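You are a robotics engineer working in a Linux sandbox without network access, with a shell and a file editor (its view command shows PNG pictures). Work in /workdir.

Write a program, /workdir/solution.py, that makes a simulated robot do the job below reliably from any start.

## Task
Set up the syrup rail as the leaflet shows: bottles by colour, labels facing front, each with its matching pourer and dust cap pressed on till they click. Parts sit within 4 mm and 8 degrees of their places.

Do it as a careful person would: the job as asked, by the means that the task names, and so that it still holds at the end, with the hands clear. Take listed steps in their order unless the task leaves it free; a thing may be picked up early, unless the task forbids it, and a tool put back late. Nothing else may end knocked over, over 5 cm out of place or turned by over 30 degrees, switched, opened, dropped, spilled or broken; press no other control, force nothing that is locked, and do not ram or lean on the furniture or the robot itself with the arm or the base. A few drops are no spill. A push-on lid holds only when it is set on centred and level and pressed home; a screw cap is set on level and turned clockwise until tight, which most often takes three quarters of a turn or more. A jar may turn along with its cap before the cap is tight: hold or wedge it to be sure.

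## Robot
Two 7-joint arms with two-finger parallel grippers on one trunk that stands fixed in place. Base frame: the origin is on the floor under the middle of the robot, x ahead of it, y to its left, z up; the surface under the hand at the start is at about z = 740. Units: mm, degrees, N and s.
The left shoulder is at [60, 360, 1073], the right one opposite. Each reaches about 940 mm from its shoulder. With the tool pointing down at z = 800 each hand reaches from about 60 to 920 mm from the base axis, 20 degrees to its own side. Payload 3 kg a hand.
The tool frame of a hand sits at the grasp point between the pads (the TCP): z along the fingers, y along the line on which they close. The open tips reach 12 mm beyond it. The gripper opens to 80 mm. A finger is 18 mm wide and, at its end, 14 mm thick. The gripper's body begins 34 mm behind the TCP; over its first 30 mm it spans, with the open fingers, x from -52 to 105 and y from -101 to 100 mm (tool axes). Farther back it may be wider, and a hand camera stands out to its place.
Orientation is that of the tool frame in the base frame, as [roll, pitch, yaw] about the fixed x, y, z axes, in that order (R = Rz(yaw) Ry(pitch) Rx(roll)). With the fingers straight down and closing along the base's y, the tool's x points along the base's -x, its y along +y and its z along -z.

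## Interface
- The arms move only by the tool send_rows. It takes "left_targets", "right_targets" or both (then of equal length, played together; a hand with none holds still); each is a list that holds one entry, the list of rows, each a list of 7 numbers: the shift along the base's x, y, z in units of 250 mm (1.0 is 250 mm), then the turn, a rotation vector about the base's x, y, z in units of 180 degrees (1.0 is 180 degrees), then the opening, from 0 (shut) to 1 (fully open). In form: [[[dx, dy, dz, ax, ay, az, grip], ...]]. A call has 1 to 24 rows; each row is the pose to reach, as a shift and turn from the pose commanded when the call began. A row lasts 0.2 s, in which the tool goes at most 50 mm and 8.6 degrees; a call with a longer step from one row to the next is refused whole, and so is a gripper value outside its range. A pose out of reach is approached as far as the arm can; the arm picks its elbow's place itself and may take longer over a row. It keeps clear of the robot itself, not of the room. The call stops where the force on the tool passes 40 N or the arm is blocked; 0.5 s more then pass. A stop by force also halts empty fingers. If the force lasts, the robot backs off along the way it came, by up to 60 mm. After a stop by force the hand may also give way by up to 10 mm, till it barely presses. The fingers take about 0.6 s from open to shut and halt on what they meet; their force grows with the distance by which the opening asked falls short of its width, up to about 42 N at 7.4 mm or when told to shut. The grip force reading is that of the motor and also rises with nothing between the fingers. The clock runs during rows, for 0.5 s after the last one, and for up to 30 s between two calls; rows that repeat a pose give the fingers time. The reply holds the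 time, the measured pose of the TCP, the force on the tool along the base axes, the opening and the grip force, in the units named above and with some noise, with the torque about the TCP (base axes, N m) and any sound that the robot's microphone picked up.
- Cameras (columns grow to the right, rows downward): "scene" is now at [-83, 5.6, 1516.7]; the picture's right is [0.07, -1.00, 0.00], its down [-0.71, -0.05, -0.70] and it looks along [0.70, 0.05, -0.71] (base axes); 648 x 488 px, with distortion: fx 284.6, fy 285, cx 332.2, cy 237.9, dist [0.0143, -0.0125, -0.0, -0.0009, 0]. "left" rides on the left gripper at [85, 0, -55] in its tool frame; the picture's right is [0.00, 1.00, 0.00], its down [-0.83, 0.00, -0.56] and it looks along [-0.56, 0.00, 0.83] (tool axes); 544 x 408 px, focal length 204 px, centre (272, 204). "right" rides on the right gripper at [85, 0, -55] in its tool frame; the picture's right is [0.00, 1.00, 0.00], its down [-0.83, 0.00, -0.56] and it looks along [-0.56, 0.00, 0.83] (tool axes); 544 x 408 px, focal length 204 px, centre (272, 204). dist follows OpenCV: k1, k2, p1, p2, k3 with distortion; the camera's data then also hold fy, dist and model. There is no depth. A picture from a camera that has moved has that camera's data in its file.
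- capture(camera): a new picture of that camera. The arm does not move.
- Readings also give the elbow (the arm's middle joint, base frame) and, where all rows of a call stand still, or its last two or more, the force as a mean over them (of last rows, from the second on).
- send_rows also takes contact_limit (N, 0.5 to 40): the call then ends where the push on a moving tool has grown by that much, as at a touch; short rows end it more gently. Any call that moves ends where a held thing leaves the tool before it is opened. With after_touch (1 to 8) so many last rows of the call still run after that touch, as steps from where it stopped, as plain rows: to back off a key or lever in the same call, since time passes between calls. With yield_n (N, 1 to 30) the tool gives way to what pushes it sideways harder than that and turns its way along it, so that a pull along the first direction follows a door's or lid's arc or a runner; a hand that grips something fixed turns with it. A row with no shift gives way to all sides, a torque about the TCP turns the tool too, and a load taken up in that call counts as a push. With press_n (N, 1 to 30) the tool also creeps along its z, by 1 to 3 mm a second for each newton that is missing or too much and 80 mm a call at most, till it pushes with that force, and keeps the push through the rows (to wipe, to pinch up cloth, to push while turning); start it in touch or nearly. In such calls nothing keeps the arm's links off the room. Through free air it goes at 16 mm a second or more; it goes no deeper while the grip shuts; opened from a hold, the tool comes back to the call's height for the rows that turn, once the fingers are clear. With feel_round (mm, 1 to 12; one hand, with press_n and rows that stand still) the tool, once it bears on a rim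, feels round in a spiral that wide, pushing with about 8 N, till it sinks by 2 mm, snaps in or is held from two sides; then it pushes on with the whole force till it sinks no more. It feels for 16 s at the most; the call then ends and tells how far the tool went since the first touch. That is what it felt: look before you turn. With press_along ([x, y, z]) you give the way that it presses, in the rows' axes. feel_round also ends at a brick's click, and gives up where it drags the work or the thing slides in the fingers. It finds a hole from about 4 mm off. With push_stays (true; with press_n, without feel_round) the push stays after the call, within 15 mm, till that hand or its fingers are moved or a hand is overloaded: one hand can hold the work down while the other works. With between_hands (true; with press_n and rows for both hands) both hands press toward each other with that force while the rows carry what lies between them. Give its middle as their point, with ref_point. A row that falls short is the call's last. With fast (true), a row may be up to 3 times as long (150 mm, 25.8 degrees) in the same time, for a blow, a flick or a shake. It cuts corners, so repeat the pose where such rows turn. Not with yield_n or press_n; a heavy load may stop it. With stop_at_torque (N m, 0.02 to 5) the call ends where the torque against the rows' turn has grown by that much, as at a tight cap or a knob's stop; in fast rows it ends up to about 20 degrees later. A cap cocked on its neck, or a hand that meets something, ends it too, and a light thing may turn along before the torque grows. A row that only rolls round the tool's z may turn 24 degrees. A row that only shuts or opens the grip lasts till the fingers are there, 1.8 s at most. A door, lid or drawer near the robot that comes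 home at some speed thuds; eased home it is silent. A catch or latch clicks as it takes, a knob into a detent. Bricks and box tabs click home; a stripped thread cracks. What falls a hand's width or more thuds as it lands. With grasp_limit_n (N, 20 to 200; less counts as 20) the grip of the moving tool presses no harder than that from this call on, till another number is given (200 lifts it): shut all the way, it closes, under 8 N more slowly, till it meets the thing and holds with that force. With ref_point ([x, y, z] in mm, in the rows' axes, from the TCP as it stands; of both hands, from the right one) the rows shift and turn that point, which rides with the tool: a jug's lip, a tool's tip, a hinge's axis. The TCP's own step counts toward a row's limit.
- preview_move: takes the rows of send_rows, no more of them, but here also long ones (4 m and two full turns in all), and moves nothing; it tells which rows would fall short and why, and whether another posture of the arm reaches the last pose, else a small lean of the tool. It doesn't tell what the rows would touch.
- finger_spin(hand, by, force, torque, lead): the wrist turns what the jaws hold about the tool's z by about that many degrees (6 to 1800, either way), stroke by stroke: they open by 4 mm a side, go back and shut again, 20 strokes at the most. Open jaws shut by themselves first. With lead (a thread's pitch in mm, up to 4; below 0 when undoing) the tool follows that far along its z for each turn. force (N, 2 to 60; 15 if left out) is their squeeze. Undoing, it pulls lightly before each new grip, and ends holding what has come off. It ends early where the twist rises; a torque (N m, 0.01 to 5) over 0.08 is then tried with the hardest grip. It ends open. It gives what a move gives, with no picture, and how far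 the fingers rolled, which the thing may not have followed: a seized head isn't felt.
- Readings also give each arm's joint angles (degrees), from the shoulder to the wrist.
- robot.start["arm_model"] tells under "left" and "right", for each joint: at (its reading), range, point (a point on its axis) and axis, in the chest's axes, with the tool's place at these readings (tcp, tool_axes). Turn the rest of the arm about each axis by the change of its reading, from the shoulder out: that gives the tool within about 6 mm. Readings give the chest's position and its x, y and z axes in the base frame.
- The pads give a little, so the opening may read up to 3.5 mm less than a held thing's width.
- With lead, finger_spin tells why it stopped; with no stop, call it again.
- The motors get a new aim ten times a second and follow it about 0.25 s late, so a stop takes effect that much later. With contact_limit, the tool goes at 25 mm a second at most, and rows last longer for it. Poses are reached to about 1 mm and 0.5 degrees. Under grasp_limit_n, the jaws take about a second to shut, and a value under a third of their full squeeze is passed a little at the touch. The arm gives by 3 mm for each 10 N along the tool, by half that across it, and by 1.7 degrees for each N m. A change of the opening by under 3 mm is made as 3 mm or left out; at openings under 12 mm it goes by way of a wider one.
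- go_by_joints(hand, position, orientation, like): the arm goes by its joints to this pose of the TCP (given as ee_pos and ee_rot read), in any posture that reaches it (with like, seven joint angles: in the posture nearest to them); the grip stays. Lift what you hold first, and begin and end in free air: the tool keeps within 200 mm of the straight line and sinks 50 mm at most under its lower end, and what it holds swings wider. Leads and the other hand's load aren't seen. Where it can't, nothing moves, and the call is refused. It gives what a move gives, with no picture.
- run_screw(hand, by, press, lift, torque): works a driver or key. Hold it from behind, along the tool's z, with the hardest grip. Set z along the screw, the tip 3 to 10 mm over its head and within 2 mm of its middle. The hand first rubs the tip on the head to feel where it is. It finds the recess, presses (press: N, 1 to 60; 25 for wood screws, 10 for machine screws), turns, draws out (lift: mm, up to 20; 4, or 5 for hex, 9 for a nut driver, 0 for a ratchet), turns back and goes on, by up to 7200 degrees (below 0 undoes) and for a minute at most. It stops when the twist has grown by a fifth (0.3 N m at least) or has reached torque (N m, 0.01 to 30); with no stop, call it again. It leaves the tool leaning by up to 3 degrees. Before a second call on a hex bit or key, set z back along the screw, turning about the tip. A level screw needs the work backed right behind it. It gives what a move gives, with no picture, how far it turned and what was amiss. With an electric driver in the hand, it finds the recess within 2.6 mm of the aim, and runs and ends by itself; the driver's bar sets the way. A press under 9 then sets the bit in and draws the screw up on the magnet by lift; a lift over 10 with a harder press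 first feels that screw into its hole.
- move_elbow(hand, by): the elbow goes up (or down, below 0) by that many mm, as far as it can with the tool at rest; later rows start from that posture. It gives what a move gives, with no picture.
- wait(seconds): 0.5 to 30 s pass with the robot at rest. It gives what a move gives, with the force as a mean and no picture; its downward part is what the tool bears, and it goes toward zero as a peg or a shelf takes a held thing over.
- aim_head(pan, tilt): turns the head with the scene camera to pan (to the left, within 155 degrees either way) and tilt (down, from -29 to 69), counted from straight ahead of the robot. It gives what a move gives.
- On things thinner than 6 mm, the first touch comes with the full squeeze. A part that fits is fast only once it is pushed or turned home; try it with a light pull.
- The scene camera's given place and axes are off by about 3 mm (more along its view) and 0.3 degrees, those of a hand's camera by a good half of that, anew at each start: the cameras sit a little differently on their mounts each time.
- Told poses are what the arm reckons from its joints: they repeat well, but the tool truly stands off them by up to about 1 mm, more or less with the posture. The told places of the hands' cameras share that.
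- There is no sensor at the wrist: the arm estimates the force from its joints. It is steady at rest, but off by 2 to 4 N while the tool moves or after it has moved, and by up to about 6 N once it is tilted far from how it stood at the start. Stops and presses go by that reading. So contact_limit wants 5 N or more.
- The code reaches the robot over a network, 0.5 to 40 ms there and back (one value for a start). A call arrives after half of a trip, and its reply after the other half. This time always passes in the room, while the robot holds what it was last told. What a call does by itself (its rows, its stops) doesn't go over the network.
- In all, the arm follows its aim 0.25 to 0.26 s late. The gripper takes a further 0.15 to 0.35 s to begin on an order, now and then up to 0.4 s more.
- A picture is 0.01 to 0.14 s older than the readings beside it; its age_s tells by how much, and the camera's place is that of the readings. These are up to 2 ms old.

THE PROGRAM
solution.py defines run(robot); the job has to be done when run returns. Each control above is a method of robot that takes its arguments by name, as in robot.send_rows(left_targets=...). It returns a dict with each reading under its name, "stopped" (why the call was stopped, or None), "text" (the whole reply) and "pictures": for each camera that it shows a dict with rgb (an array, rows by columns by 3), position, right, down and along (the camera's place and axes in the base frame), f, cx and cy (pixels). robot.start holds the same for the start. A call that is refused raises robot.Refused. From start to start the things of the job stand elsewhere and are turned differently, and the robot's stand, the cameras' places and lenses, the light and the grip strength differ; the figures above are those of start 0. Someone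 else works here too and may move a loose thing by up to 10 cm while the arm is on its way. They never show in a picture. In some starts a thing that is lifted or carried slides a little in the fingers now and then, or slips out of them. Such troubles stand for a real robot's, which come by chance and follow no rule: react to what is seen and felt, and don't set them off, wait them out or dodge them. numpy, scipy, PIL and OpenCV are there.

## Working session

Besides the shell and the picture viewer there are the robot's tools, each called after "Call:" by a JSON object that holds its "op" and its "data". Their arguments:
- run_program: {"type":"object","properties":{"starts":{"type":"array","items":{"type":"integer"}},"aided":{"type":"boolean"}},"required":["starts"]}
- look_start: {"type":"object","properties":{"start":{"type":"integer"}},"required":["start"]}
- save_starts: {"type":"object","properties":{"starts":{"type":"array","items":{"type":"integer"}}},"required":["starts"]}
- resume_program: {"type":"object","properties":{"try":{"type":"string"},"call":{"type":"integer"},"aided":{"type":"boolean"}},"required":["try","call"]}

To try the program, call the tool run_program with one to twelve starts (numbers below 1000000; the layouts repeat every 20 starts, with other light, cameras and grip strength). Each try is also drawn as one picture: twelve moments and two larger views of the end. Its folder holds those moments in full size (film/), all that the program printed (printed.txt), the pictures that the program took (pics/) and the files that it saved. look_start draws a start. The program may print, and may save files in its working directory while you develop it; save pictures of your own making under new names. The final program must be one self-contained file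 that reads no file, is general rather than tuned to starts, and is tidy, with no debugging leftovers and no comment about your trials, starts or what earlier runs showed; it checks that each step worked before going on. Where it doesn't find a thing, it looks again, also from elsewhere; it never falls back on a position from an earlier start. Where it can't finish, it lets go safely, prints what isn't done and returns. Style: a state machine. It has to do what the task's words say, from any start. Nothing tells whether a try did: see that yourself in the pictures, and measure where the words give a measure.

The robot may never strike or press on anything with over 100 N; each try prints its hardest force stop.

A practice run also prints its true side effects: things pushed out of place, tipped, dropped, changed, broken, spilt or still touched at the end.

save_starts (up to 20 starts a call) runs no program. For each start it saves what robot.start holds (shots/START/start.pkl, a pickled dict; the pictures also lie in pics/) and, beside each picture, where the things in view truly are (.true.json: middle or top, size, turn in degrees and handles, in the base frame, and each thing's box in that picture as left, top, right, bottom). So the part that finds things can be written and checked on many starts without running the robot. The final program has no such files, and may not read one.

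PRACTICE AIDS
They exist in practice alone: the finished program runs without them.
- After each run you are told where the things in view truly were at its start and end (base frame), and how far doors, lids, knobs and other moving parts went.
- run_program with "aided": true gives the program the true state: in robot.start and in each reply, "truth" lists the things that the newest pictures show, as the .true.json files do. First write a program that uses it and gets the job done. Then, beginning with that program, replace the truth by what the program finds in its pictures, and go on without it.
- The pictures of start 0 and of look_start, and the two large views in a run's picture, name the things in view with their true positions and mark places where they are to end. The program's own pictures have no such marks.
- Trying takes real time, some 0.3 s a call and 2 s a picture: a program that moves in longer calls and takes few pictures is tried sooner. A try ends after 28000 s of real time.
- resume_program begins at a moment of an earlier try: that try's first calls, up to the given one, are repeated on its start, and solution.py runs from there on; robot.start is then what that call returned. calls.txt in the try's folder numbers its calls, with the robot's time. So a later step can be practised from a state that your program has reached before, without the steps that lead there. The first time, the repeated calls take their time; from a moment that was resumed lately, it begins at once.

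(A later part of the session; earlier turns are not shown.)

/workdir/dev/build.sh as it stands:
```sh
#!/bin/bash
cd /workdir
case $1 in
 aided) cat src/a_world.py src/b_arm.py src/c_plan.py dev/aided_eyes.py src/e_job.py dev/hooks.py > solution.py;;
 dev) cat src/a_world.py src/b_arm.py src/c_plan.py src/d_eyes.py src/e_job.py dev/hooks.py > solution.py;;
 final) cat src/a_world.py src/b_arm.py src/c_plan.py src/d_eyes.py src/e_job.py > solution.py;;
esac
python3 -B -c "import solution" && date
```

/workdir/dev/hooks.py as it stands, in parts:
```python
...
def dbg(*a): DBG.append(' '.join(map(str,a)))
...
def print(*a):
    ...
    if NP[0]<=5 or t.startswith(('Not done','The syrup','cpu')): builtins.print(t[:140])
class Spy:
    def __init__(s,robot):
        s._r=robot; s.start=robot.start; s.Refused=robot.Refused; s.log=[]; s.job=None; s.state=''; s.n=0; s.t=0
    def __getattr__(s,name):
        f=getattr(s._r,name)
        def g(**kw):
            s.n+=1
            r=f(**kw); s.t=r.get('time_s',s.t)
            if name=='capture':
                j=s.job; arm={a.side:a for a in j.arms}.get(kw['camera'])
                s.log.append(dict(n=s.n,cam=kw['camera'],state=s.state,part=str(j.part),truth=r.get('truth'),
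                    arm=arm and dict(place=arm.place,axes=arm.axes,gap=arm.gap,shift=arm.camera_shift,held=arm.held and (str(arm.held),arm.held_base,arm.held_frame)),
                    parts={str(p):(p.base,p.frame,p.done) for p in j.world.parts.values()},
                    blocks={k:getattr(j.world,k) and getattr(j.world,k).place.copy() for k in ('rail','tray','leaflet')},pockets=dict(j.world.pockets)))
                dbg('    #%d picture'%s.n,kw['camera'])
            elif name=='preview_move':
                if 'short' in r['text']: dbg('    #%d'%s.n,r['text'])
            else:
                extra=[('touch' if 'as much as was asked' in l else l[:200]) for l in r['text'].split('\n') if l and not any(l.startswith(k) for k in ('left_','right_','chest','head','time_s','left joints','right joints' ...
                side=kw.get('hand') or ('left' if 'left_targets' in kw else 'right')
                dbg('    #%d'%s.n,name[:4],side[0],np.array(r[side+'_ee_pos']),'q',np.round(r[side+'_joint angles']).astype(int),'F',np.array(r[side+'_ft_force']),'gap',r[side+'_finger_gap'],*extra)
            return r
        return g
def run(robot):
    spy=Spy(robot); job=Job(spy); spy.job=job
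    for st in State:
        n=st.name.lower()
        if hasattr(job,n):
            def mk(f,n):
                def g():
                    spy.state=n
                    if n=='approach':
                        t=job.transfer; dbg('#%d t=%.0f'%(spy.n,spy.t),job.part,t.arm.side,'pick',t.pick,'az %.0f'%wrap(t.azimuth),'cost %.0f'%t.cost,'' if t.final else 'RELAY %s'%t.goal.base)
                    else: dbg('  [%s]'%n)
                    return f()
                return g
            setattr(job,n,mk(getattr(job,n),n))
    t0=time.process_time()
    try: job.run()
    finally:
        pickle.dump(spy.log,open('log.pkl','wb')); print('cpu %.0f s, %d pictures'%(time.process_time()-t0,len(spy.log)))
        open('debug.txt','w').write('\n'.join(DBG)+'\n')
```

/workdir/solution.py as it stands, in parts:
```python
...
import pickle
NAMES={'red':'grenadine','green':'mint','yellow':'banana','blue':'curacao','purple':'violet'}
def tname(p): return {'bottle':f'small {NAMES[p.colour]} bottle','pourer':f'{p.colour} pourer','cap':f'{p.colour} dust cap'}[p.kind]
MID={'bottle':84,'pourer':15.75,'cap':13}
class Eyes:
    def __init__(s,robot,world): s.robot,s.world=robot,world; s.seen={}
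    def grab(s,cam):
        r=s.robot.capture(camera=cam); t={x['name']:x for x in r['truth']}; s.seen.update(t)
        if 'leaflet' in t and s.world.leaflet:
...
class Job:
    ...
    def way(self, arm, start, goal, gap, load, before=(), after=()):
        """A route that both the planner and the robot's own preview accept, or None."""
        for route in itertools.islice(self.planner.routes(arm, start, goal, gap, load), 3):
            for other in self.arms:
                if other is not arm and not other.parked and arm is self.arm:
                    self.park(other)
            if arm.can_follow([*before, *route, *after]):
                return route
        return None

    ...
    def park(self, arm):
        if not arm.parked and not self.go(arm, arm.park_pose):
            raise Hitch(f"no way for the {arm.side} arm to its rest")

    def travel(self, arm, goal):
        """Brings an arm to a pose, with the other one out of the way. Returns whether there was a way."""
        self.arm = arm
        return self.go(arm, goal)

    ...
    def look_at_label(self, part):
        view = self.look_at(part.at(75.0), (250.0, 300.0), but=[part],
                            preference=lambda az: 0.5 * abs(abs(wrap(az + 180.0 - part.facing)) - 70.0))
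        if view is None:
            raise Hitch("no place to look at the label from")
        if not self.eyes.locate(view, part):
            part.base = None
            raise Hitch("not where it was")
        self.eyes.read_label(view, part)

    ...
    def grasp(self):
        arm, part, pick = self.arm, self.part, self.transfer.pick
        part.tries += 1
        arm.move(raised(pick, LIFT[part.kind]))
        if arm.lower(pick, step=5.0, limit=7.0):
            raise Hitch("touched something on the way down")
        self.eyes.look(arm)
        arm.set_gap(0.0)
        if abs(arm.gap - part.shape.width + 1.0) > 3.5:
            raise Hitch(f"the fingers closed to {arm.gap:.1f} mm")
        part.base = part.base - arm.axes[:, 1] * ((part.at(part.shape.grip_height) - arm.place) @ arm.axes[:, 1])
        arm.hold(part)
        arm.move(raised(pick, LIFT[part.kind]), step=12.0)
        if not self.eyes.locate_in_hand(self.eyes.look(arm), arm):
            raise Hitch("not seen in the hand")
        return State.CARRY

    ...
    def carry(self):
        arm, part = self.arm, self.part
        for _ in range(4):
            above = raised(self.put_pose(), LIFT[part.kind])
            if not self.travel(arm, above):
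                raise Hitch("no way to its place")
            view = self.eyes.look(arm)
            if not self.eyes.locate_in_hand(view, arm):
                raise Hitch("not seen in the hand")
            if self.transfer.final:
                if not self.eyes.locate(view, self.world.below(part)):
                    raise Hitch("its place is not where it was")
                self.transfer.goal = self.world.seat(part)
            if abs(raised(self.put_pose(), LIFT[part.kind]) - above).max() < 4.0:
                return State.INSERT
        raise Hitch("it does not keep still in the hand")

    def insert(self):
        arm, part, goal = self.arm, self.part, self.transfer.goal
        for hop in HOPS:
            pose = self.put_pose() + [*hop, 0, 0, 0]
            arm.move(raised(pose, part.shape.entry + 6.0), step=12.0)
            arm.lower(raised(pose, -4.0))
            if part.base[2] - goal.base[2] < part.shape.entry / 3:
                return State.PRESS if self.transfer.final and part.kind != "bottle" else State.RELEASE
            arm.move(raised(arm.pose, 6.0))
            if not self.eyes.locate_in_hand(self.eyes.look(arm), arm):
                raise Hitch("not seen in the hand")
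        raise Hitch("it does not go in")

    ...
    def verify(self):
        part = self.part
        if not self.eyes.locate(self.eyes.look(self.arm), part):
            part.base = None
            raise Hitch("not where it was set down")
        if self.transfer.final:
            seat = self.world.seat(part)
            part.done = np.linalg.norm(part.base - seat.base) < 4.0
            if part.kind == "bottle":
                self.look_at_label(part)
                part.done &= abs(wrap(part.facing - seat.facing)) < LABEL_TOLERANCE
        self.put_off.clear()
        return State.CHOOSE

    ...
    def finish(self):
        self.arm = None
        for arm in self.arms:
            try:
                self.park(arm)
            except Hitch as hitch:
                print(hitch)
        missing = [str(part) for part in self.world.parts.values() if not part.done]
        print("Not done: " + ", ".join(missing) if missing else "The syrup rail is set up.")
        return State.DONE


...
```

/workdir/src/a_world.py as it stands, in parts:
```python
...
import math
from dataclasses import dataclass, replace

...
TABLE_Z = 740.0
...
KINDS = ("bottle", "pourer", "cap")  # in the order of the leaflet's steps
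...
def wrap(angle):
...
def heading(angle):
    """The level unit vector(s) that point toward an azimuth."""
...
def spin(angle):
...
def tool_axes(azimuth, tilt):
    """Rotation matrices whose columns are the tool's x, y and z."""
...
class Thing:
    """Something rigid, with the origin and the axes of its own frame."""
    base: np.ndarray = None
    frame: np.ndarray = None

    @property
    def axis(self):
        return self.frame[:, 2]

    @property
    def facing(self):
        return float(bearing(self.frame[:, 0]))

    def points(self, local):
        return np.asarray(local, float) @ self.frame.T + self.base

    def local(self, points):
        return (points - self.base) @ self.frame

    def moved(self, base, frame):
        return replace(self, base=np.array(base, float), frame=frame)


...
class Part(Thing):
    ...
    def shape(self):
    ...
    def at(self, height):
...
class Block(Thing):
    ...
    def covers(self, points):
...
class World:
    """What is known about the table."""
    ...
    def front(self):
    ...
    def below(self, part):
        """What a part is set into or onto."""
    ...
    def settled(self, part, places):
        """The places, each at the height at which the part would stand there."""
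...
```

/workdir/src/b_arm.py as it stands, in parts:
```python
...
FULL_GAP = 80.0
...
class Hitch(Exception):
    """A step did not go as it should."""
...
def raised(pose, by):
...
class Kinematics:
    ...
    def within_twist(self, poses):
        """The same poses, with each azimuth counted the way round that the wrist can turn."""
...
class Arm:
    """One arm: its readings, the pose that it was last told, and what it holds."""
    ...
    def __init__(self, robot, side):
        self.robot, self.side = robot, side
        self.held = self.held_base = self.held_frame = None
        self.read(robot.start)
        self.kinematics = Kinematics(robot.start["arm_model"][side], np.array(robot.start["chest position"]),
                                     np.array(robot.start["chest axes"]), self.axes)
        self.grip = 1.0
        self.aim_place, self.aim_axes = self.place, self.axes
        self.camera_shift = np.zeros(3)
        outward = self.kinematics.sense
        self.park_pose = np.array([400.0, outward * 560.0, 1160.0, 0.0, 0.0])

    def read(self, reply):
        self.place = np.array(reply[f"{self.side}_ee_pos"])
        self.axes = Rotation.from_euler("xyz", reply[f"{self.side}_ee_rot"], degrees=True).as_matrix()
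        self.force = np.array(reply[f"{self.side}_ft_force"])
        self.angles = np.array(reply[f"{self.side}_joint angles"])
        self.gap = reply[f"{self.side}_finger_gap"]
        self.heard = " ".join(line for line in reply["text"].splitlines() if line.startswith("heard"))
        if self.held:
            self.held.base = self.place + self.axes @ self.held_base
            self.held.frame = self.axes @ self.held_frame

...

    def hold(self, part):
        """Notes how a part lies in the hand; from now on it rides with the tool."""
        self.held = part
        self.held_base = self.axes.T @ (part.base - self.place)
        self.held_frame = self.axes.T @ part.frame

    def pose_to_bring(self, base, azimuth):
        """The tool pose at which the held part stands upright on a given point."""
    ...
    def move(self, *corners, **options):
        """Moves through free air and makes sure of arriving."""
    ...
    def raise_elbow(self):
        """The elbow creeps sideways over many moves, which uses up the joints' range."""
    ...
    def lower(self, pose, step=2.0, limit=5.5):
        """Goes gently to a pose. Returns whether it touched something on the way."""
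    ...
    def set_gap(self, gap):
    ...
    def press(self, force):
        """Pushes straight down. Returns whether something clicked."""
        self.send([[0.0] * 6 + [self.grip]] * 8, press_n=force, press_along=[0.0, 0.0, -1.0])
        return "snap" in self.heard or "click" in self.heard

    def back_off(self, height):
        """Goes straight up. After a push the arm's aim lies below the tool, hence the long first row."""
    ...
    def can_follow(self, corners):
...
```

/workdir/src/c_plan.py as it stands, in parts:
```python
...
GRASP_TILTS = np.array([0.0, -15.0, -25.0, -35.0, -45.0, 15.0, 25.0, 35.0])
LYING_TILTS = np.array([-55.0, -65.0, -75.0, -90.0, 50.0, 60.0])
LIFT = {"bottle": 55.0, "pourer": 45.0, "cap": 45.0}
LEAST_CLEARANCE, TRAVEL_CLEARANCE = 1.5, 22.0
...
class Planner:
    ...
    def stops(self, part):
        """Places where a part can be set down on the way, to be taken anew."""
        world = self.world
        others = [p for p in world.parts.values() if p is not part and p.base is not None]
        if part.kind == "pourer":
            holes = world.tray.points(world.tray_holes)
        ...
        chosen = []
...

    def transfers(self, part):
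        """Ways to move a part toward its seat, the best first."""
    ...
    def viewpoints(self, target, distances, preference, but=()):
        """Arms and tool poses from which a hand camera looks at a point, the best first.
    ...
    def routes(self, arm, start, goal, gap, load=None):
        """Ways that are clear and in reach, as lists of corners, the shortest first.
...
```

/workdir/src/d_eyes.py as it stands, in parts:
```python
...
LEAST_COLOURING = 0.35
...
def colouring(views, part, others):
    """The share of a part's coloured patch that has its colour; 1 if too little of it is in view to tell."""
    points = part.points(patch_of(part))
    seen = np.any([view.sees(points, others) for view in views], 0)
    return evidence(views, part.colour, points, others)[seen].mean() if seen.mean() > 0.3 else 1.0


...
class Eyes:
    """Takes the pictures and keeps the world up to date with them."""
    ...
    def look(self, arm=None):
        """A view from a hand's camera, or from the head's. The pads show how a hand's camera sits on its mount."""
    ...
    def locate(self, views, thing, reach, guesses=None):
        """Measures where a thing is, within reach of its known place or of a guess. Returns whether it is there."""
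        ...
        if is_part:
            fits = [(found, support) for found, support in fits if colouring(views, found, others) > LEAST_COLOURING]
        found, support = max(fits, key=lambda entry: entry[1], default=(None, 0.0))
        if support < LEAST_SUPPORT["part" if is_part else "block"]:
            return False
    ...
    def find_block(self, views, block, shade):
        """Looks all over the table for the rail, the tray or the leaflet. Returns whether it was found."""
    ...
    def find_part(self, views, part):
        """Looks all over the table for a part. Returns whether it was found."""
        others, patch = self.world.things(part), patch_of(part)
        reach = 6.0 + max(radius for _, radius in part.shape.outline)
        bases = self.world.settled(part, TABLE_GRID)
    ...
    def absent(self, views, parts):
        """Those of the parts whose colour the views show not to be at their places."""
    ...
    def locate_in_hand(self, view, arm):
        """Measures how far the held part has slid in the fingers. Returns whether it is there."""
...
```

View /workdir/v/a.png

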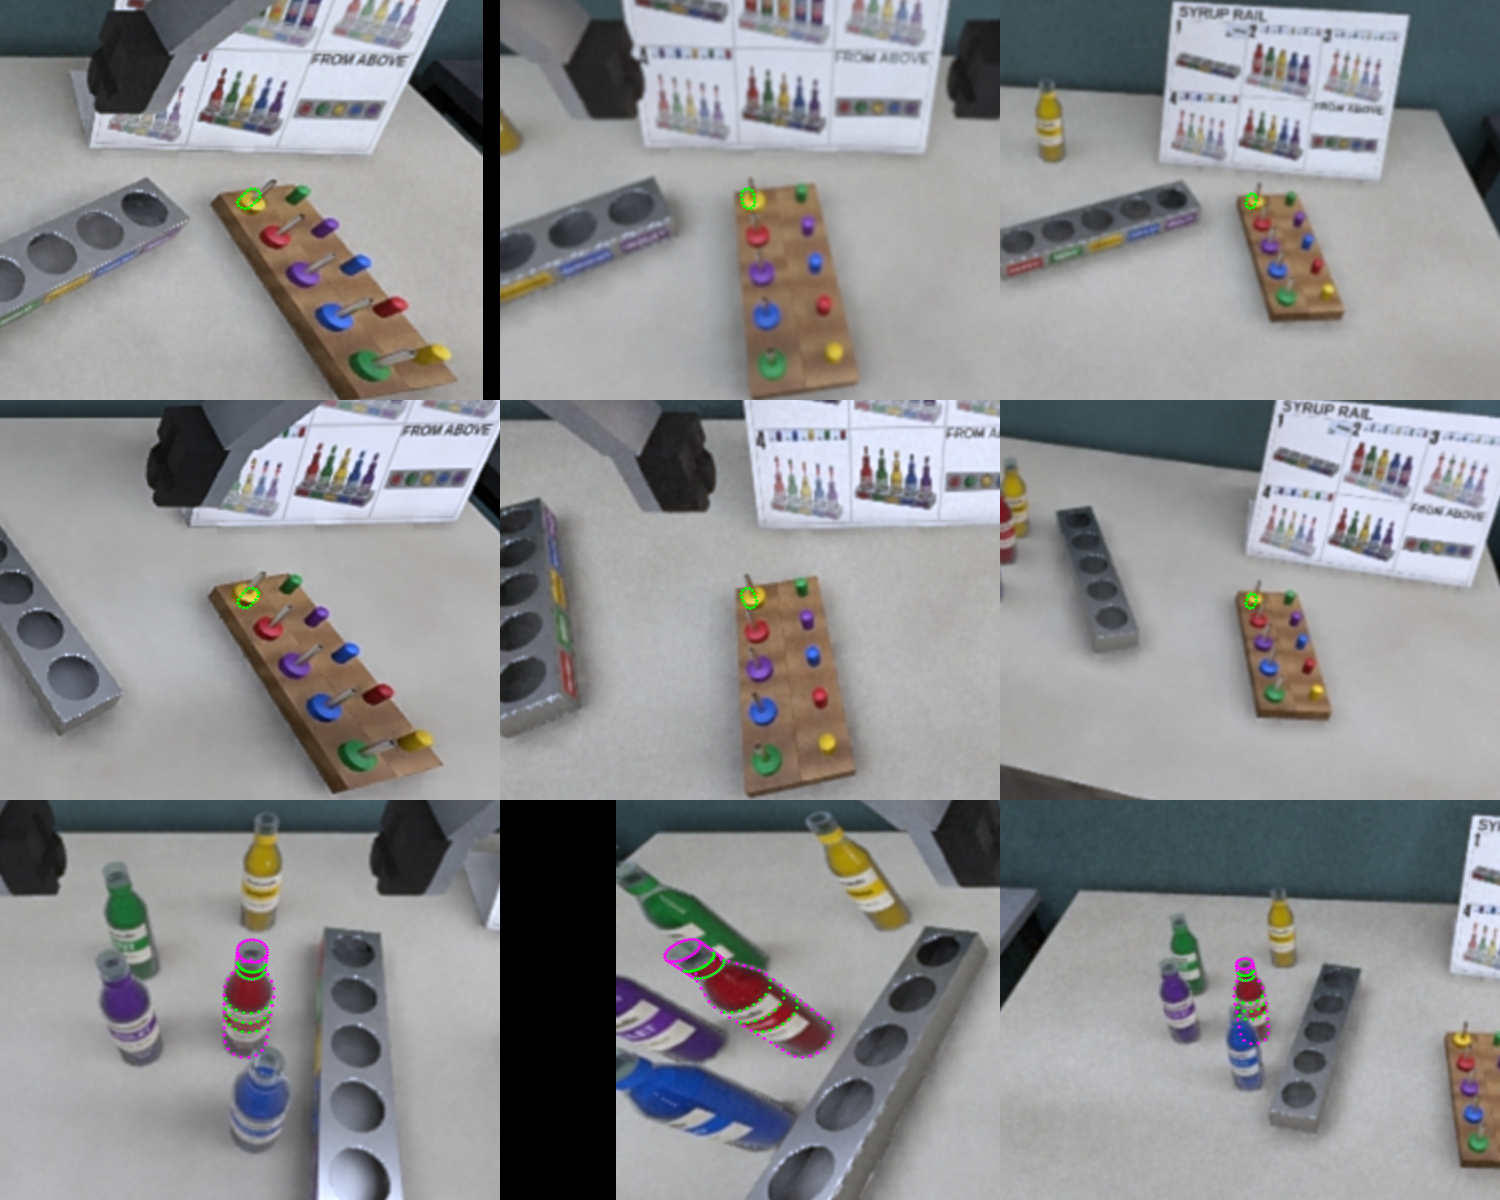

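```bash
cd /workdir; python3 - <<'E'
s=open('src/d_eyes.py').read()
s=s.replace('''has its colour; 1 if too little of it is in view to tell."""''','''has its colour; NaN if too little is in view to tell."""''')
s=s.replace("if seen.mean() > 0.3 else 1.0","if seen.mean() > 0.3 else math.nan")
s=s.replace('''            fits = [(found, support) for found, support in fits if colouring(views, found, others) > LEAST_COLOURING]
''','''            fits = [(found, support) for found, support in fits
                    if colouring(views, found, others) > LEAST_COLOURING and not found.overlaps(others)]
''')
s=s.replace("reach = 6.0 + max(radius for _, radius in part.shape.outline)","reach = part.radius + 6.0")
open('src/d_eyes.py','w').write(s)
s=open('src/a_world.py').read()
s=s.replace('''    @property
    def upright(self):
        return self.axis[2] > math.cos(math.radians(25))
''','''    @property
    def radius(self):
        return max(radius for _, radius in self.shape.outline)

    def overlaps(self, things):
        return any(np.linalg.norm(self.base - other.base) < self.radius + other.radius - 3.0
                   for other in things if isinstance(other, Part))
''')
open('src/a_world.py','w').write(s)
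s=open('src/c_plan.py').read()
s=s.replace("LYING_TILTS = np.array([-55.0, -65.0, -75.0, -90.0, 50.0, 60.0])\n","")
open('src/c_plan.py','w').write(s)

s=open('src/b_arm.py').read()
s=s.replace('''        self.heard = " ".join(line for line in reply["text"].splitlines() if line.startswith("heard"))
''','''        heard = " ".join(line for line in reply["text"].splitlines() if line.startswith("heard"))
        self.clicked |= "snap" in heard or "click" in heard
''')
s=s.replace('''        self.held = self.held_base = self.held_frame = None
''','''        self.held = self.held_base = self.held_frame = None
        self.clicked = False
''')
s=s.replace('''        """Pushes straight down. Returns whether something clicked."""''','''        """Pushes straight down."""''')
s=s.replace('''        return "snap" in self.heard or "click" in self.heard
''','')
s=s.replace('''    def hold(self, part):''','''    def grips(self, part):
        return abs(self.gap - part.shape.width + 1.0) < 3.5

    def hold(self, part):''')
open('src/b_arm.py','w').write(s)
E
cat > src/e_job.py <<'E'
# --------------------------------------------------------------------------------------
# The job
# --------------------------------------------------------------------------------------

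State = enum.Enum("State", "START SURVEY READ_TAGS SEARCH CHOOSE READ_LABEL PLAN APPROACH GRASP CARRY INSERT PRESS "
                           "RELEASE VERIFY RECOVER LET_GO INSPECT FINISH DONE")

MOST_TRIES, MOST_HITCHES = 7, 40
OVERVIEWS = ((480.0, 230.0), (560.0, 130.0), (420.0, 330.0), (600.0, 300.0))  # for the left hand; the right mirrors it
OVERVIEW_HEIGHT = 1130.0
PRESS_FORCES = (20.0, 26.0, 30.0)
SEAT_TOLERANCE, LABEL_TOLERANCE = 4.5, 4.0
HOPS = [(0.0, 0.0)] + [tuple(radius * heading(angle)[:2]) for radius, count in ((2.5, 6), (5.0, 10))
                       for angle in np.arange(count) * 360.0 / count]


class Job:
    def __init__(self, robot):
        self.robot = robot
        self.world = World()
        self.arms = [Arm(robot, side) for side in ("left", "right")]
        self.planner = Planner(self.world, self.arms)
        self.eyes = Eyes(robot, self.world)
        self.arm = self.part = self.transfer = self.way_back = None
        self.overview, self.surveyed, self.lost_at = [], False, None
        self.put_off = set()
        self.surveys = self.hitches = 0

    def run(self):
        state = State.START
        while state is not State.DONE:
            try:
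                state = getattr(self, state.name.lower())()
            except (Hitch, self.robot.Refused) as hitch:
                print(f"{state.name.lower()}, {self.part or 'table'}: {hitch}")
                self.hitches += 1
                state = State.RECOVER if self.hitches < MOST_HITCHES else State.FINISH

    # Getting somewhere, and looking.

    def way(self, arm, start, goal, gap, load, before=(), after=()):
        """A route that both the planner and the robot's own preview accept, or None."""
        for route in itertools.islice(self.planner.routes(arm, start, goal, gap, load), 3):
            for other in self.arms:
                if other is not arm and arm is self.arm:
                    self.park(other)
            if arm.can_follow([*before, *route, *after]):
                return route
        return None

    def go(self, arm, goal):
        load = arm.held and (arm.held, arm.held_base, arm.held_frame)
        route = self.way(arm, arm.pose, goal, arm.gap, load)
        if route:
            arm.move(*route)
            arm.raise_elbow()
        return route is not None

    def park(self, arm):
        if not arm.parked and not self.go(arm, arm.park_pose):
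            raise Hitch(f"no way for the {arm.side} arm to its rest")

    def travel(self, arm, goal):
        """Brings an arm to a pose, with the other one out of the way. Returns whether there was a way."""
        self.arm = arm
        return self.go(arm, goal)

    def look_at(self, target, distances, preference, but=()):
        for arm, pose in self.planner.viewpoints(target, distances, preference, but)[:12]:
            if self.travel(arm, pose):
                if arm.gap < FULL_GAP - 5.0:
                    arm.set_gap(FULL_GAP)
                return self.eyes.look(arm)
        raise Hitch("no place to look from")

    def lose(self, thing, why):
        """Gives up trusting what is known of the table."""
        self.surveyed, self.lost_at = False, thing.base
        if isinstance(thing, Part):
            thing.base, thing.done, thing.label_known = None, False, False
        raise Hitch(why)

    def check_neighbours(self, view):
        near = [part for part in self.world.parts.values() if part.base is not None and not part.done
                and part is not self.part and np.linalg.norm(part.base - view.gripper.base) < 300.0]
        for part in self.eyes.absent([view], near):
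            self.lose(part, f"the {part} is not where it was")

    def check_hand(self):
        view = self.eyes.look(self.arm)
        if not (self.arm.grips(self.part) and self.eyes.locate_in_hand(view, self.arm)):
            raise Hitch("not seen in the hand")
        return view

    def look_at_label(self, part):
        """Reads which way a bottle faces from one end of its label."""
        for _ in range(4):
            view = self.look_at(part.at(75.0), (250.0, 300.0), but=[part],
                                preference=lambda azimuth: 0.5 * abs(abs(wrap(azimuth + 180.0 - part.facing)) - 70.0))
            if not self.eyes.locate([view], part, 20.0):
                self.lose(part, "not where it was")
            self.eyes.read_label([view], part)
            if part.label_known:
                return
        part.tries += 1
        raise Hitch("its label can't be made out")

    def put_pose(self):
        arm, goal = self.arm, self.transfer.goal
        azimuth = self.transfer.azimuth
        if self.part.kind == "bottle" and self.transfer.final:
            azimuth = arm.pose[3] + wrap(goal.facing - self.part.facing)
        return arm.kinematics.within_twist(arm.pose_to_bring(goal.base, azimuth))

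    # The states. Each returns the next one.

    def start(self):
        for arm in self.arms:
            arm.move(np.array([*arm.place[:2], OVERVIEW_HEIGHT, 0.0, 0.0]), arm.park_pose)
        return State.SURVEY

    def survey(self):
        """Looks over the whole table with all three cameras, each time from other places."""
        world, (x, y) = self.world, OVERVIEWS[self.surveys % len(OVERVIEWS)]
        self.arm, self.part, self.overview = None, None, []
        self.surveys += 1
        for arm in self.arms:
            self.park(arm)
        for arm in self.arms:
            arm.set_gap(FULL_GAP)
            arm.move(np.array([x, arm.kinematics.sense * y, OVERVIEW_HEIGHT, 0.0, 0.0]))
            self.overview.append(self.eyes.look(arm))
            arm.move(arm.park_pose)
        self.overview.append(self.eyes.look())
        rail = copy.copy(world.rail)
        for name, shade in (("rail", "steel"), ("tray", "wood"), ("leaflet", "paper")):
            if not self.eyes.find_block(self.overview, getattr(world, name), shade):
                raise Hitch(f"the {name} is not to be seen")
        for part in world.parts.values():
            if part.done and np.linalg.norm(world.rail.base - rail.base) > 6.0:
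                part.base, part.frame = world.rail.points(rail.local(part.base)), world.seat(part).frame
        for part in self.eyes.absent(self.overview, [part for part in world.parts.values() if not part.done]):
            part.base, part.label_known = None, False
        self.find_missing(self.overview, ["bottle"])
        return State.SEARCH if world.pockets else State.READ_TAGS

    def read_tags(self):
        """Looks closely at the rail, from one side and the other, until its tags are legible."""
        rail, views = self.world.rail, []
        facing = rail.facing
        for turn in (125.0, -55.0, 55.0, -125.0):
            views.append(self.look_at(rail.points((0, 0, 30)), (300.0, 380.0),
                                      lambda azimuth: abs(wrap(azimuth - facing - turn))))
            if self.eyes.locate(views, rail, 10.0) and self.eyes.read_tags(views):
                return State.SEARCH
        raise Hitch("the rail's tags can't be made out")

    def find_missing(self, views, kinds):
        for part in self.world.parts.values():
            if part.kind in kinds and part.base is None and self.eyes.find_part(views, part) and part.kind == "bottle":
                self.eyes.read_label(views, part)

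    def search(self):
        """Looks closely where something was lost, or else at the tray, for the parts whose places aren't known."""
        world = self.world
        target = world.tray.base if self.lost_at is None else self.lost_at
        view = self.look_at(np.array([*target[:2], TABLE_Z + 40.0]), (300.0, 360.0),
                            lambda azimuth: 0.2 * abs(wrap(azimuth - 70.0 * (self.surveys - 1))))
        self.find_missing([*self.overview, view], KINDS)
        pourers = [part.base for part in world.parts.values() if part.kind == "pourer" and part.base is not None]
        if self.surveys == 1:
            world.tray_holes = [world.tray.local(base) for base in pourers if world.tray.covers(base)]
        missing = [part for part in world.parts.values() if part.base is None and part.tries < MOST_TRIES]
        for part in missing:
            part.tries += 2
        self.surveyed = not missing
        if self.surveyed or self.surveys % 2:
            self.lost_at = None
        return State.CHOOSE

    def choose(self):
        """Takes the leaflet's steps in order, and within a step the farthest seat first."""
        world = self.world
        if not self.surveyed:
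            return State.SURVEY
        for kind in KINDS:
            waiting = [part for part in world.parts.values() if part.kind == kind and not part.done
                       and part.tries < MOST_TRIES and (kind == "bottle" or world.below(part).done)]
            if waiting:
                if self.put_off.issuperset(waiting):
                    self.put_off.clear()
                    for part in waiting:
                        part.tries += 1
                shoulders = np.array([arm.kinematics.shoulder for arm in self.arms])
                self.part = max(waiting, key=lambda part: (
                    part not in self.put_off, np.linalg.norm(world.seat(part).base - shoulders, axis=1).min()))
                return State.READ_LABEL if kind == "bottle" and not self.part.label_known else State.PLAN
        return State.INSPECT

    def read_label(self):
        self.look_at_label(self.part)
        return State.PLAN

    def plan(self):
        """Picks a grasp that serves both ends of the way, and brings the hand above it."""
        part = self.part
        for transfer in self.planner.transfers(part)[:16]:
            arm, lift = transfer.arm, LIFT[part.kind]
            axes = tool_axes(*transfer.pick[3:])
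            load = part, axes.T @ (part.base - transfer.pick[:3]), axes.T @ part.frame
            turn = transfer.azimuth, transfer.pick[4]
            put = np.array([*(transfer.goal.base - tool_axes(*turn) @ load[1]), *turn])
            put = arm.kinematics.within_twist(put)
            ends = raised(transfer.pick, lift), raised(put, lift)
            if (next(self.planner.routes(arm, *ends, part.shape.width, load), None) and self.travel(arm, ends[0])
                    and self.way(arm, *ends, part.shape.width, load, [transfer.pick, ends[0]], [put])):
                self.transfer = transfer
                return State.APPROACH
        self.put_off.add(part)
        return State.CHOOSE

    def approach(self):
        """Makes sure, from just above, that the part and its neighbours are still where they were."""
        arm, part, expected = self.arm, self.part, self.part.base
        arm.set_gap(part.shape.opening)
        view = self.eyes.look(arm)
        if not self.eyes.locate([view], part, 20.0):
            part.tries += 1
            self.lose(part, "not where it was")
        self.check_neighbours(view)
        if np.linalg.norm(part.base - expected) > 6.0:
            part.label_known = False
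            part.tries += 1
            return State.CHOOSE
        self.transfer.pick[:3] = part.at(part.shape.grip_height)
        return State.GRASP

    def grasp(self):
        arm, part, pick = self.arm, self.part, self.transfer.pick
        part.tries += 1
        arm.move(raised(pick, LIFT[part.kind]))
        if arm.lower(pick, step=5.0, limit=7.0):
            raise Hitch("touched something on the way down")
        arm.set_gap(0.0)
        if not arm.grips(part):
            raise Hitch(f"the fingers closed to {arm.gap:.1f} mm")
        part.base = part.base - arm.axes[:, 1] * ((part.at(part.shape.grip_height) - arm.place) @ arm.axes[:, 1])
        self.way_back = replace(self.transfer, goal=copy.copy(part), azimuth=pick[3], final=False)
        arm.hold(part)
        arm.clicked = False
        if part.kind != "bottle" and np.linalg.norm(part.base - self.world.seat(part).base) < SEAT_TOLERANCE:
            return State.PRESS
        arm.move(raised(pick, LIFT[part.kind]), step=12.0)
        self.check_hand()
        return State.CARRY

    def carry(self):
        """Brings the part above its goal, and measures both there."""
        arm, part = self.arm, self.part
        for _ in range(4):
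            above = raised(self.put_pose(), LIFT[part.kind])
            if not self.travel(arm, above):
                raise Hitch("no way to its place")
            view = self.check_hand()
            if self.transfer.final:
                self.check_neighbours(view)
                if not self.eyes.locate([view], self.world.below(part), 8.0):
                    self.lose(self.world.below(part), "its place is not where it was")
                self.transfer.goal = self.world.seat(part)
            if abs(raised(self.put_pose(), LIFT[part.kind]) - above).max() < 4.0:
                return State.INSERT
        raise Hitch("it does not keep still in the hand")

    def insert(self):
        """Lowers the part till it touches. If it stands on a rim, tries again a little aside."""
        arm, part, goal = self.arm, self.part, self.transfer.goal
        for hop in HOPS:
            pose = self.put_pose() + [*hop, 0, 0, 0]
            arm.move(raised(pose, part.shape.entry + 6.0), step=12.0)
            arm.clicked = False
            arm.lower(raised(pose, -4.0))
            if part.base[2] - goal.base[2] < part.shape.entry / 3:
                return State.PRESS if self.transfer.final and part.kind != "bottle" else State.RELEASE
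            arm.move(raised(arm.pose, 6.0))
            self.check_hand()
        raise Hitch("it does not go in")

    def press(self):
        for force in PRESS_FORCES:
            self.arm.press(force)
            if self.arm.clicked:
                break
        return State.RELEASE

    def release(self):
        arm, part = self.arm, self.part
        arm.held = None
        part.base, part.frame = np.array([*part.base[:2], self.transfer.goal.base[2]]), spin(part.facing)
        arm.set_gap(part.shape.opening)
        arm.back_off(LIFT[part.kind])
        return State.VERIFY

    def verify(self):
        """A part is done if it is seen on its seat, and has clicked home or shows its label to the front."""
        part, seat = self.part, self.world.seat(self.part)
        clicked = self.arm.clicked
        self.put_off.clear()
        if not self.eyes.locate([self.eyes.look(self.arm)], part, 8.0):
            self.lose(part, "not where it was set down")
        if self.transfer.final:
            if part.kind == "bottle":
                self.look_at_label(part)
            right = abs(wrap(part.facing - seat.facing)) < LABEL_TOLERANCE if part.kind == "bottle" else clicked
            part.done = right and np.linalg.norm(part.base - seat.base) < SEAT_TOLERANCE
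            if not part.done:
                print(f"verify, {part}: it does not sit right yet")
        return State.CHOOSE

    def recover(self):
        """Puts back what is still held; else draws the hand clear and looks for what it lost."""
        arm, part = self.arm, self.part
        if arm and arm.held and arm.grips(part):
            if self.transfer is self.way_back:
                return State.LET_GO
            self.transfer = self.way_back
            arm.back_off(45.0)
            return State.CARRY
        if arm and part and part.base is not None:
            arm.held, part.label_known = None, False
            part.base, part.frame = self.world.settled(part, part.base), spin(part.facing)
            arm.set_gap(part.shape.opening)
            arm.back_off(45.0)
            if not self.eyes.locate([self.eyes.look(arm)], part, 20.0):
                self.lose(part, "not where it was")
        return State.CHOOSE

    def let_go(self):
        """Sets down what the hand holds right where it is."""
        arm, part = self.arm, self.part
        arm.held = None
        arm.lower(raised(arm.pose, TABLE_Z - part.base[2] - 4.0), step=5.0)
        arm.set_gap(part.shape.opening)
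        arm.back_off(LIFT[part.kind])
        self.lose(part, "set down on the way")

    def inspect(self):
        """Looks at the finished rail from the front. What is amiss from two sides is done again."""
        world, self.part = self.world, None
        doubted = [part for part in world.parts.values() if part.done]
        for turn in (30.0, -30.0):
            if doubted:
                view = self.look_at(world.rail.points((0, 0, 150)), (330.0, 400.0),
                                    lambda azimuth: abs(wrap(azimuth + 180.0 - world.front - turn)))
                doubted = self.eyes.absent([view], doubted)
        for part in doubted:
            self.lose(part, f"the {part} is no longer on its seat")
        return State.FINISH

    def finish(self):
        for step in [self.let_go] * bool(self.arm and self.arm.held) + [partial(self.park, arm) for arm in self.arms]:
            try:
                step()
            except (Hitch, self.robot.Refused) as hitch:
                print(f"finish: {hitch}")
            self.arm = None
        missing = [str(part) for part in self.world.parts.values() if not part.done]
        print("Not done: " + ", ".join(missing) if missing else "The syrup rail is set up.")
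        return State.DONE


def run(robot):
    Job(robot).run()
E
sed -i 's/^from dataclasses import dataclass, replace/from dataclasses import dataclass, replace\nfrom functools import partial/' src/a_world.py
python3 - <<'E'
s=open('/workdir/dev/hooks.py').read()
s=s.replace("blocks={k:getattr(j.world,k) and getattr(j.world,k).place.copy() for k in ('rail','tray','leaflet')}","blocks={k:(None if b.base is None else np.array([*b.base[:2],b.facing])) for k in ('rail','tray','leaflet') for b in [getattr(j.world,k)]}")
s=s.replace("    t0=time.process_time()\n",'''    def wrap_eyes(n):
        f=getattr(job.eyes,n)
        def g(views,*a):
            th=a[0] if a else None
            if n=='locate_in_hand': th=th.held
            old=None if not isinstance(th,Thing) or th.base is None else th.base.copy(); del FITS[:]
            r=f(views,*a); msg=''
            if isinstance(th,Thing) and th.base is not None:
                msg='%s %s %.1f d %s'%(th if isinstance(th,Part) else type(th).__name__,th.base,th.facing,None if old is None else th.base-old)
                t=isinstance(th,Part) and {x['name']:x for x in spy.log[-1]['truth'] or []}.get(tname(th))
                if t:
                    msg+=' ERR %s'%(th.at(MID[th.kind])-t['centre'])+(' yaw %.1f'%wrap(th.facing+90-t['yaw']) if th.kind=='bottle' else '')+(' tilt %d'%t['tilt'] if t['tilt'] else '')
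            dbg('      %s'%n,[str(p) for p in r] if n=='absent' else r,msg,'s',' '.join('%.2f'%s for s in FITS))
            return r
        setattr(job.eyes,n,g)
    for n in('locate','absent','read_tags','read_label','locate_in_hand'): wrap_eyes(n)
    t0=time.process_time()
''')
s=s.replace("class Spy:",'''NAMES={'red':'grenadine','green':'mint','yellow':'banana','blue':'curacao','purple':'violet'}
def tname(p): return {'bottle':f'small {NAMES[p.colour]} bottle','pourer':f'{p.colour} pourer','cap':f'{p.colour} dust cap'}[p.kind]
MID={'bottle':84,'pourer':15.75,'cap':13}
FITS=[]; _fit=fit
def fit(*a,**k):
    r=_fit(*a,**k); FITS.append(r[1]); return r
class Spy:''')
open('/workdir/dev/hooks.py','w').write(s)
E
cp solution.py dev/solution_aided.py; dev/build.sh dev
```

```text
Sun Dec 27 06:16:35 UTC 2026
```

Call:
{"op": "run_program", "data": {"starts": [0,3,5,8], "aided": true}}

```text
start 0: the program ran to its end; ended at 557 s after 379 calls; force stops 0; side effects: none; picture: runs/014_start0/film.png
truly, at the start (base frame, mm): syrup rail middle [718.0, 33.0, 762.0], turned 170.0 degrees; small grenadine bottle middle [637.0, 174.0, 824.0], turned -67.0 degrees; small mint bottle middle [718.0, 339.0, 824.0], turned -114.0 degrees; small banana bottle middle [830.0, 210.0, 824.0], turned -88.0 degrees; small curacao bottle middle [494.0, 249.0, 824.0], turned -111.0 degrees; small violet bottle middle [594.0, 336.0, 824.0], turned -19.0 degrees; red pourer middle [627.0, -134.0, 780.0], turned -73.0 degrees; red dust cap middle [546.0, -224.0, 777.0], turned -73.0 degrees; green pourer middle [478.0, -180.0, 780.0], turned -73.0 degrees; green dust cap middle [695.0, -178.0, 777.0], turned -73.0 degrees; yellow pourer middle [677.0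, -119.0, 780.0], turned -73.0 degrees; yellow dust cap middle [496.0, -240.0, 777.0], turned -73.0 degrees; blue pourer middle [528.0, -165.0, 780.0], turned -73.0 degrees; blue dust cap middle [596.0, -209.0, 777.0], turned -73.0 degrees; purple pourer middle [577.0, -150.0, 780.0], turned -73.0 degrees; purple dust cap middle [645.0, -194.0, 777.0], turned -73.0 degrees
truly, at the end (base frame, mm): syrup rail middle [718.0, 33.0, 762.0], turned 170.0 degrees; small grenadine bottle middle [857.0, 8.0, 830.0], turned 170.0 degrees; small mint bottle middle [788.0, 21.0, 830.0], turned 170.0 degrees; small banana bottle middle [719.0, 32.0, 830.0], turned 169.0 degrees; small curacao bottle middle [650.0, 45.0, 830.0], turned 169.0 degrees; small violet bottle middle [581.0, 59.0, 830.0], turned 170.0 degrees; red pourer middle [857.0, 8.0, 930.0], turned -82.0 degrees; red dust cap middle [857.0, 8.0, 960.0], turned 39.0 degrees; green pourer middle [788.0, 21.0, 930.0], turned -83.0 degrees; green dust cap middle [788.0, 21.0, 960.0], turned 112.0 degrees; yellow pourer middle [719.0, 32.0, 930.0], turned -52.0 degrees; yellow dust cap middle [719.0, 32.0, 960.0], turned -46.0 degrees; blue pourer middle [650.0, 45.0, 930.0], turned -83.0 degrees; blue dust cap middle [650.0, 45.0, 960.0], turned -52.0 degrees; purple pourer middle [581.0, 59.0, 930.0], turned -53.0 degrees; purple dust cap middle [581.0, 59.0, 960.0], turned -53.0 degrees
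The syrup rail is set up.
cpu 49 s, 77 pictures

start 3: the program ran to its end; ended at 616 s after 396 calls; force stops 0; side effects: none; picture: runs/014_start3/film.png
truly, at the start (base frame, mm): syrup rail middle [726.0, 141.0, 762.0], turned 94.0 degrees; small grenadine bottle middle [569.0, 266.0, 824.0], turned -36.0 degrees; small mint bottle middle [617.0, 388.0, 824.0], turned -141.0 degrees; small banana bottle middle [732.0, 388.0, 824.0], turned -56.0 degrees; small curacao bottle middle [444.0, 279.0, 824.0], turned -129.0 degrees; small violet bottle middle [526.0, 492.0, 824.0], turned -64.0 degrees; red pourer middle [697.0, -135.0, 780.0], turned -83.0 degrees; red dust cap middle [601.0, -209.0, 777.0], turned -83.0 degrees; green pourer middle [542.0, -154.0, 780.0], turned -83.0 degrees; green dust cap middle [756.0, -190.0, 777.0], turned -83.0 degrees; yellow pourer middle [748.0, -129.0, 780.0], turned -83.0 degrees; yellow dust cap middle [549.0, -215.0, 777.0], turned -83.0 degrees; blue pourer middle [594.0, -148.0, 780.0], turned -83.0 degrees; blue dust cap middle [653.0, -203.0, 777.0], turned -83.0 degrees; purple pourer middle [645.0, -141.0, 780.0], turned -83.0 degrees; purple dust cap middle [704.0, -197.0, 777.0], turned -83.0 degrees
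truly, at the end (base frame, mm): syrup rail middle [727.0, 141.0, 762.0], turned 94.0 degrees; small grenadine bottle middle [738.0, -1.0, 830.0], turned 94.0 degrees; small mint bottle middle [734.0, 72.0, 830.0], turned 93.0 degrees; small banana bottle middle [728.0, 140.0, 830.0], turned 94.0 degrees; small curacao bottle middle [721.0, 210.0, 830.0], turned 94.0 degrees; small violet bottle middle [717.0, 280.0, 830.0], turned 93.0 degrees; red pourer middle [738.0, -1.0, 930.0], turned -64.0 degrees; red dust cap middle [738.0, -1.0, 960.0], turned -69.0 degrees; green pourer middle [734.0, 72.0, 930.0], turned -93.0 degrees; green dust cap middle [734.0, 72.0, 960.0], turned 128.0 degrees; yellow pourer middle [728.0, 140.0, 930.0], turned 161.0 degrees; yellow dust cap middle [728.0, 140.0, 960.0], turned -60.0 degrees; blue pourer middle [721.0, 210.0, 930.0], turned -93.0 degrees; blue dust cap middle [721.0, 210.0, 960.0], turned 113.0 degrees; purple pourer middle [717.0, 280.0, 930.0], turned -79.0 degrees; purple dust cap middle [717.0, 280.0, 960.0], turned 161.0 degrees
The syrup rail is set up.
cpu 50 s, 76 pictures

start 5: the program ran to its end; ended at 548 s after 376 calls; force stops 0; side effects: none; picture: runs/014_start5/film.png
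truly, at the start (base frame, mm): syrup rail middle [661.0, -1.0, 762.0], turned 25.0 degrees; small grenadine bottle middle [702.0, 241.0, 824.0], turned -78.0 degrees; small mint bottle middle [728.0, 392.0, 824.0], turned -90.0 degrees; small banana bottle middle [910.0, 227.0, 824.0], turned -112.0 degrees; small curacao bottle middle [544.0, 260.0, 824.0], turned -80.0 degrees; small violet bottle middle [631.0, 390.0, 824.0], turned -67.0 degrees; red pourer middle [725.0, -211.0, 780.0], turned -78.0 degrees; red dust cap middle [636.0, -293.0, 777.0], turned -78.0 degrees; green pourer middle [572.0, -244.0, 780.0], turned -78.0 degrees; green dust cap middle [788.0, -261.0, 777.0], turned -78.0 degrees; yellow pourer middle [775.0, -200.0, 780.0], turned -78.0 degrees; yellow dust cap middle [585.0, -304.0, 777.0], turned -78.0 degrees; blue pourer middle [623.0, -233.0, 780.0], turned -78.0 degrees; blue dust cap middle [687.0, -283.0, 777.0], turned -78.0 degrees; purple pourer middle [674.0, -222.0, 780.0], turned -78.0 degrees; purple dust cap middle [738.0, -272.0, 777.0], turned -78.0 degrees
truly, at the end (base frame, mm): syrup rail middle [661.0, -1.0, 762.0], turned 25.0 degrees; small grenadine bottle middle [535.0, -58.0, 830.0], turned 25.0 degrees; small mint bottle middle [599.0, -31.0, 830.0], turned 26.0 degrees; small banana bottle middle [662.0, 0.0, 830.0], turned 25.0 degrees; small curacao bottle middle [725.0, 28.0, 830.0], turned 25.0 degrees; small violet bottle middle [790.0, 58.0, 830.0], turned 25.0 degrees; red pourer middle [535.0, -58.0, 930.0], turned -54.0 degrees; red dust cap middle [535.0, -58.0, 960.0], turned -37.0 degrees; green pourer middle [599.0, -31.0, 930.0], turned -69.0 degrees; green dust cap middle [599.0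, -31.0, 960.0], turned -69.0 degrees; yellow pourer middle [662.0, 0.0, 930.0], turned -68.0 degrees; yellow dust cap middle [662.0, 0.0, 960.0], turned -51.0 degrees; blue pourer middle [725.0, 28.0, 930.0], turned -67.0 degrees; blue dust cap middle [725.0, 28.0, 960.0], turned -51.0 degrees; purple pourer middle [790.0, 58.0, 930.0], turned 83.0 degrees; purple dust cap middle [790.0, 58.0, 960.0], turned 128.0 degrees
The syrup rail is set up.
cpu 51 s, 76 pictures

start 8: the program ran to its end; ended at 610 s after 403 calls; force stops 0; side effects: none; picture: runs/014_start8/film.png
truly, at the start (base frame, mm): syrup rail middle [757.0, 42.0, 762.0], turned -83.0 degrees; small grenadine bottle middle [570.0, 181.0, 824.0], turned -62.0 degrees; small mint bottle middle [756.0, 404.0, 824.0], turned -130.0 degrees; small banana bottle middle [848.0, 306.0, 824.0], turned -55.0 degrees; small curacao bottle middle [612.0, 285.0, 824.0], turned 109.0 degrees; small violet bottle middle [669.0, 432.0, 824.0], turned -79.0 degrees; red pourer middle [700.0, -233.0, 780.0], turned -104.0 degrees; red dust cap middle [584.0, -268.0, 777.0], turned -104.0 degrees; green pourer middle [549.0, -195.0, 780.0], turned -104.0 degrees; green dust cap middle [735.0, -306.0, 777.0], turned -104.0 degrees; yellow pourer middle [750.0, -246.0, 780.0], turned -104.0 degrees; yellow dust cap middle [534.0, -255.0, 777.0], turned -104.0 degrees; blue pourer middle [599.0, -208.0, 780.0], turned -104.0 degrees; blue dust cap middle [634.0, -281.0, 777.0], turned -104.0 degrees; purple pourer middle [650.0, -221.0, 780.0], turned -104.0 degrees; purple dust cap middle [685.0, -293.0, 777.0], turned -104.0 degrees
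truly, at the end (base frame, mm): syrup rail middle [757.0, 42.0, 762.0], turned -83.0 degrees; small grenadine bottle middle [742.0, 181.0, 830.0], turned -84.0 degrees; small mint bottle middle [751.0, 112.0, 830.0], turned -84.0 degrees; small banana bottle middle [757.0, 41.0, 830.0], turned -83.0 degrees; small curacao bottle middle [766.0, -27.0, 830.0], turned -83.0 degrees; small violet bottle middle [774.0, -97.0, 830.0], turned -83.0 degrees; red pourer middle [742.0, 181.0, 930.0], turned -173.0 degrees; red dust cap middle [742.0, 181.0, 960.0], turned 66.0 degrees; green pourer middle [751.0, 112.0, 930.0], turned -97.0 degrees; green dust cap middle [751.0, 112.0, 960.0], turned 129.0 degrees; yellow pourer middle [757.0, 41.0, 930.0], turned 69.0 degrees; yellow dust cap middle [757.0, 41.0, 960.0], turned 71.0 degrees; blue pourer middle [766.0, -27.0, 930.0], turned -96.0 degrees; blue dust cap middle [766.0, -27.0, 960.0], turned -96.0 degrees; purple pourer middle [774.0, -97.0, 930.0], turned -68.0 degrees; purple dust cap middle [774.0, -97.0, 960.0], turned -84.0 degrees
The syrup rail is set up.
cpu 54 s, 79 pictures
```

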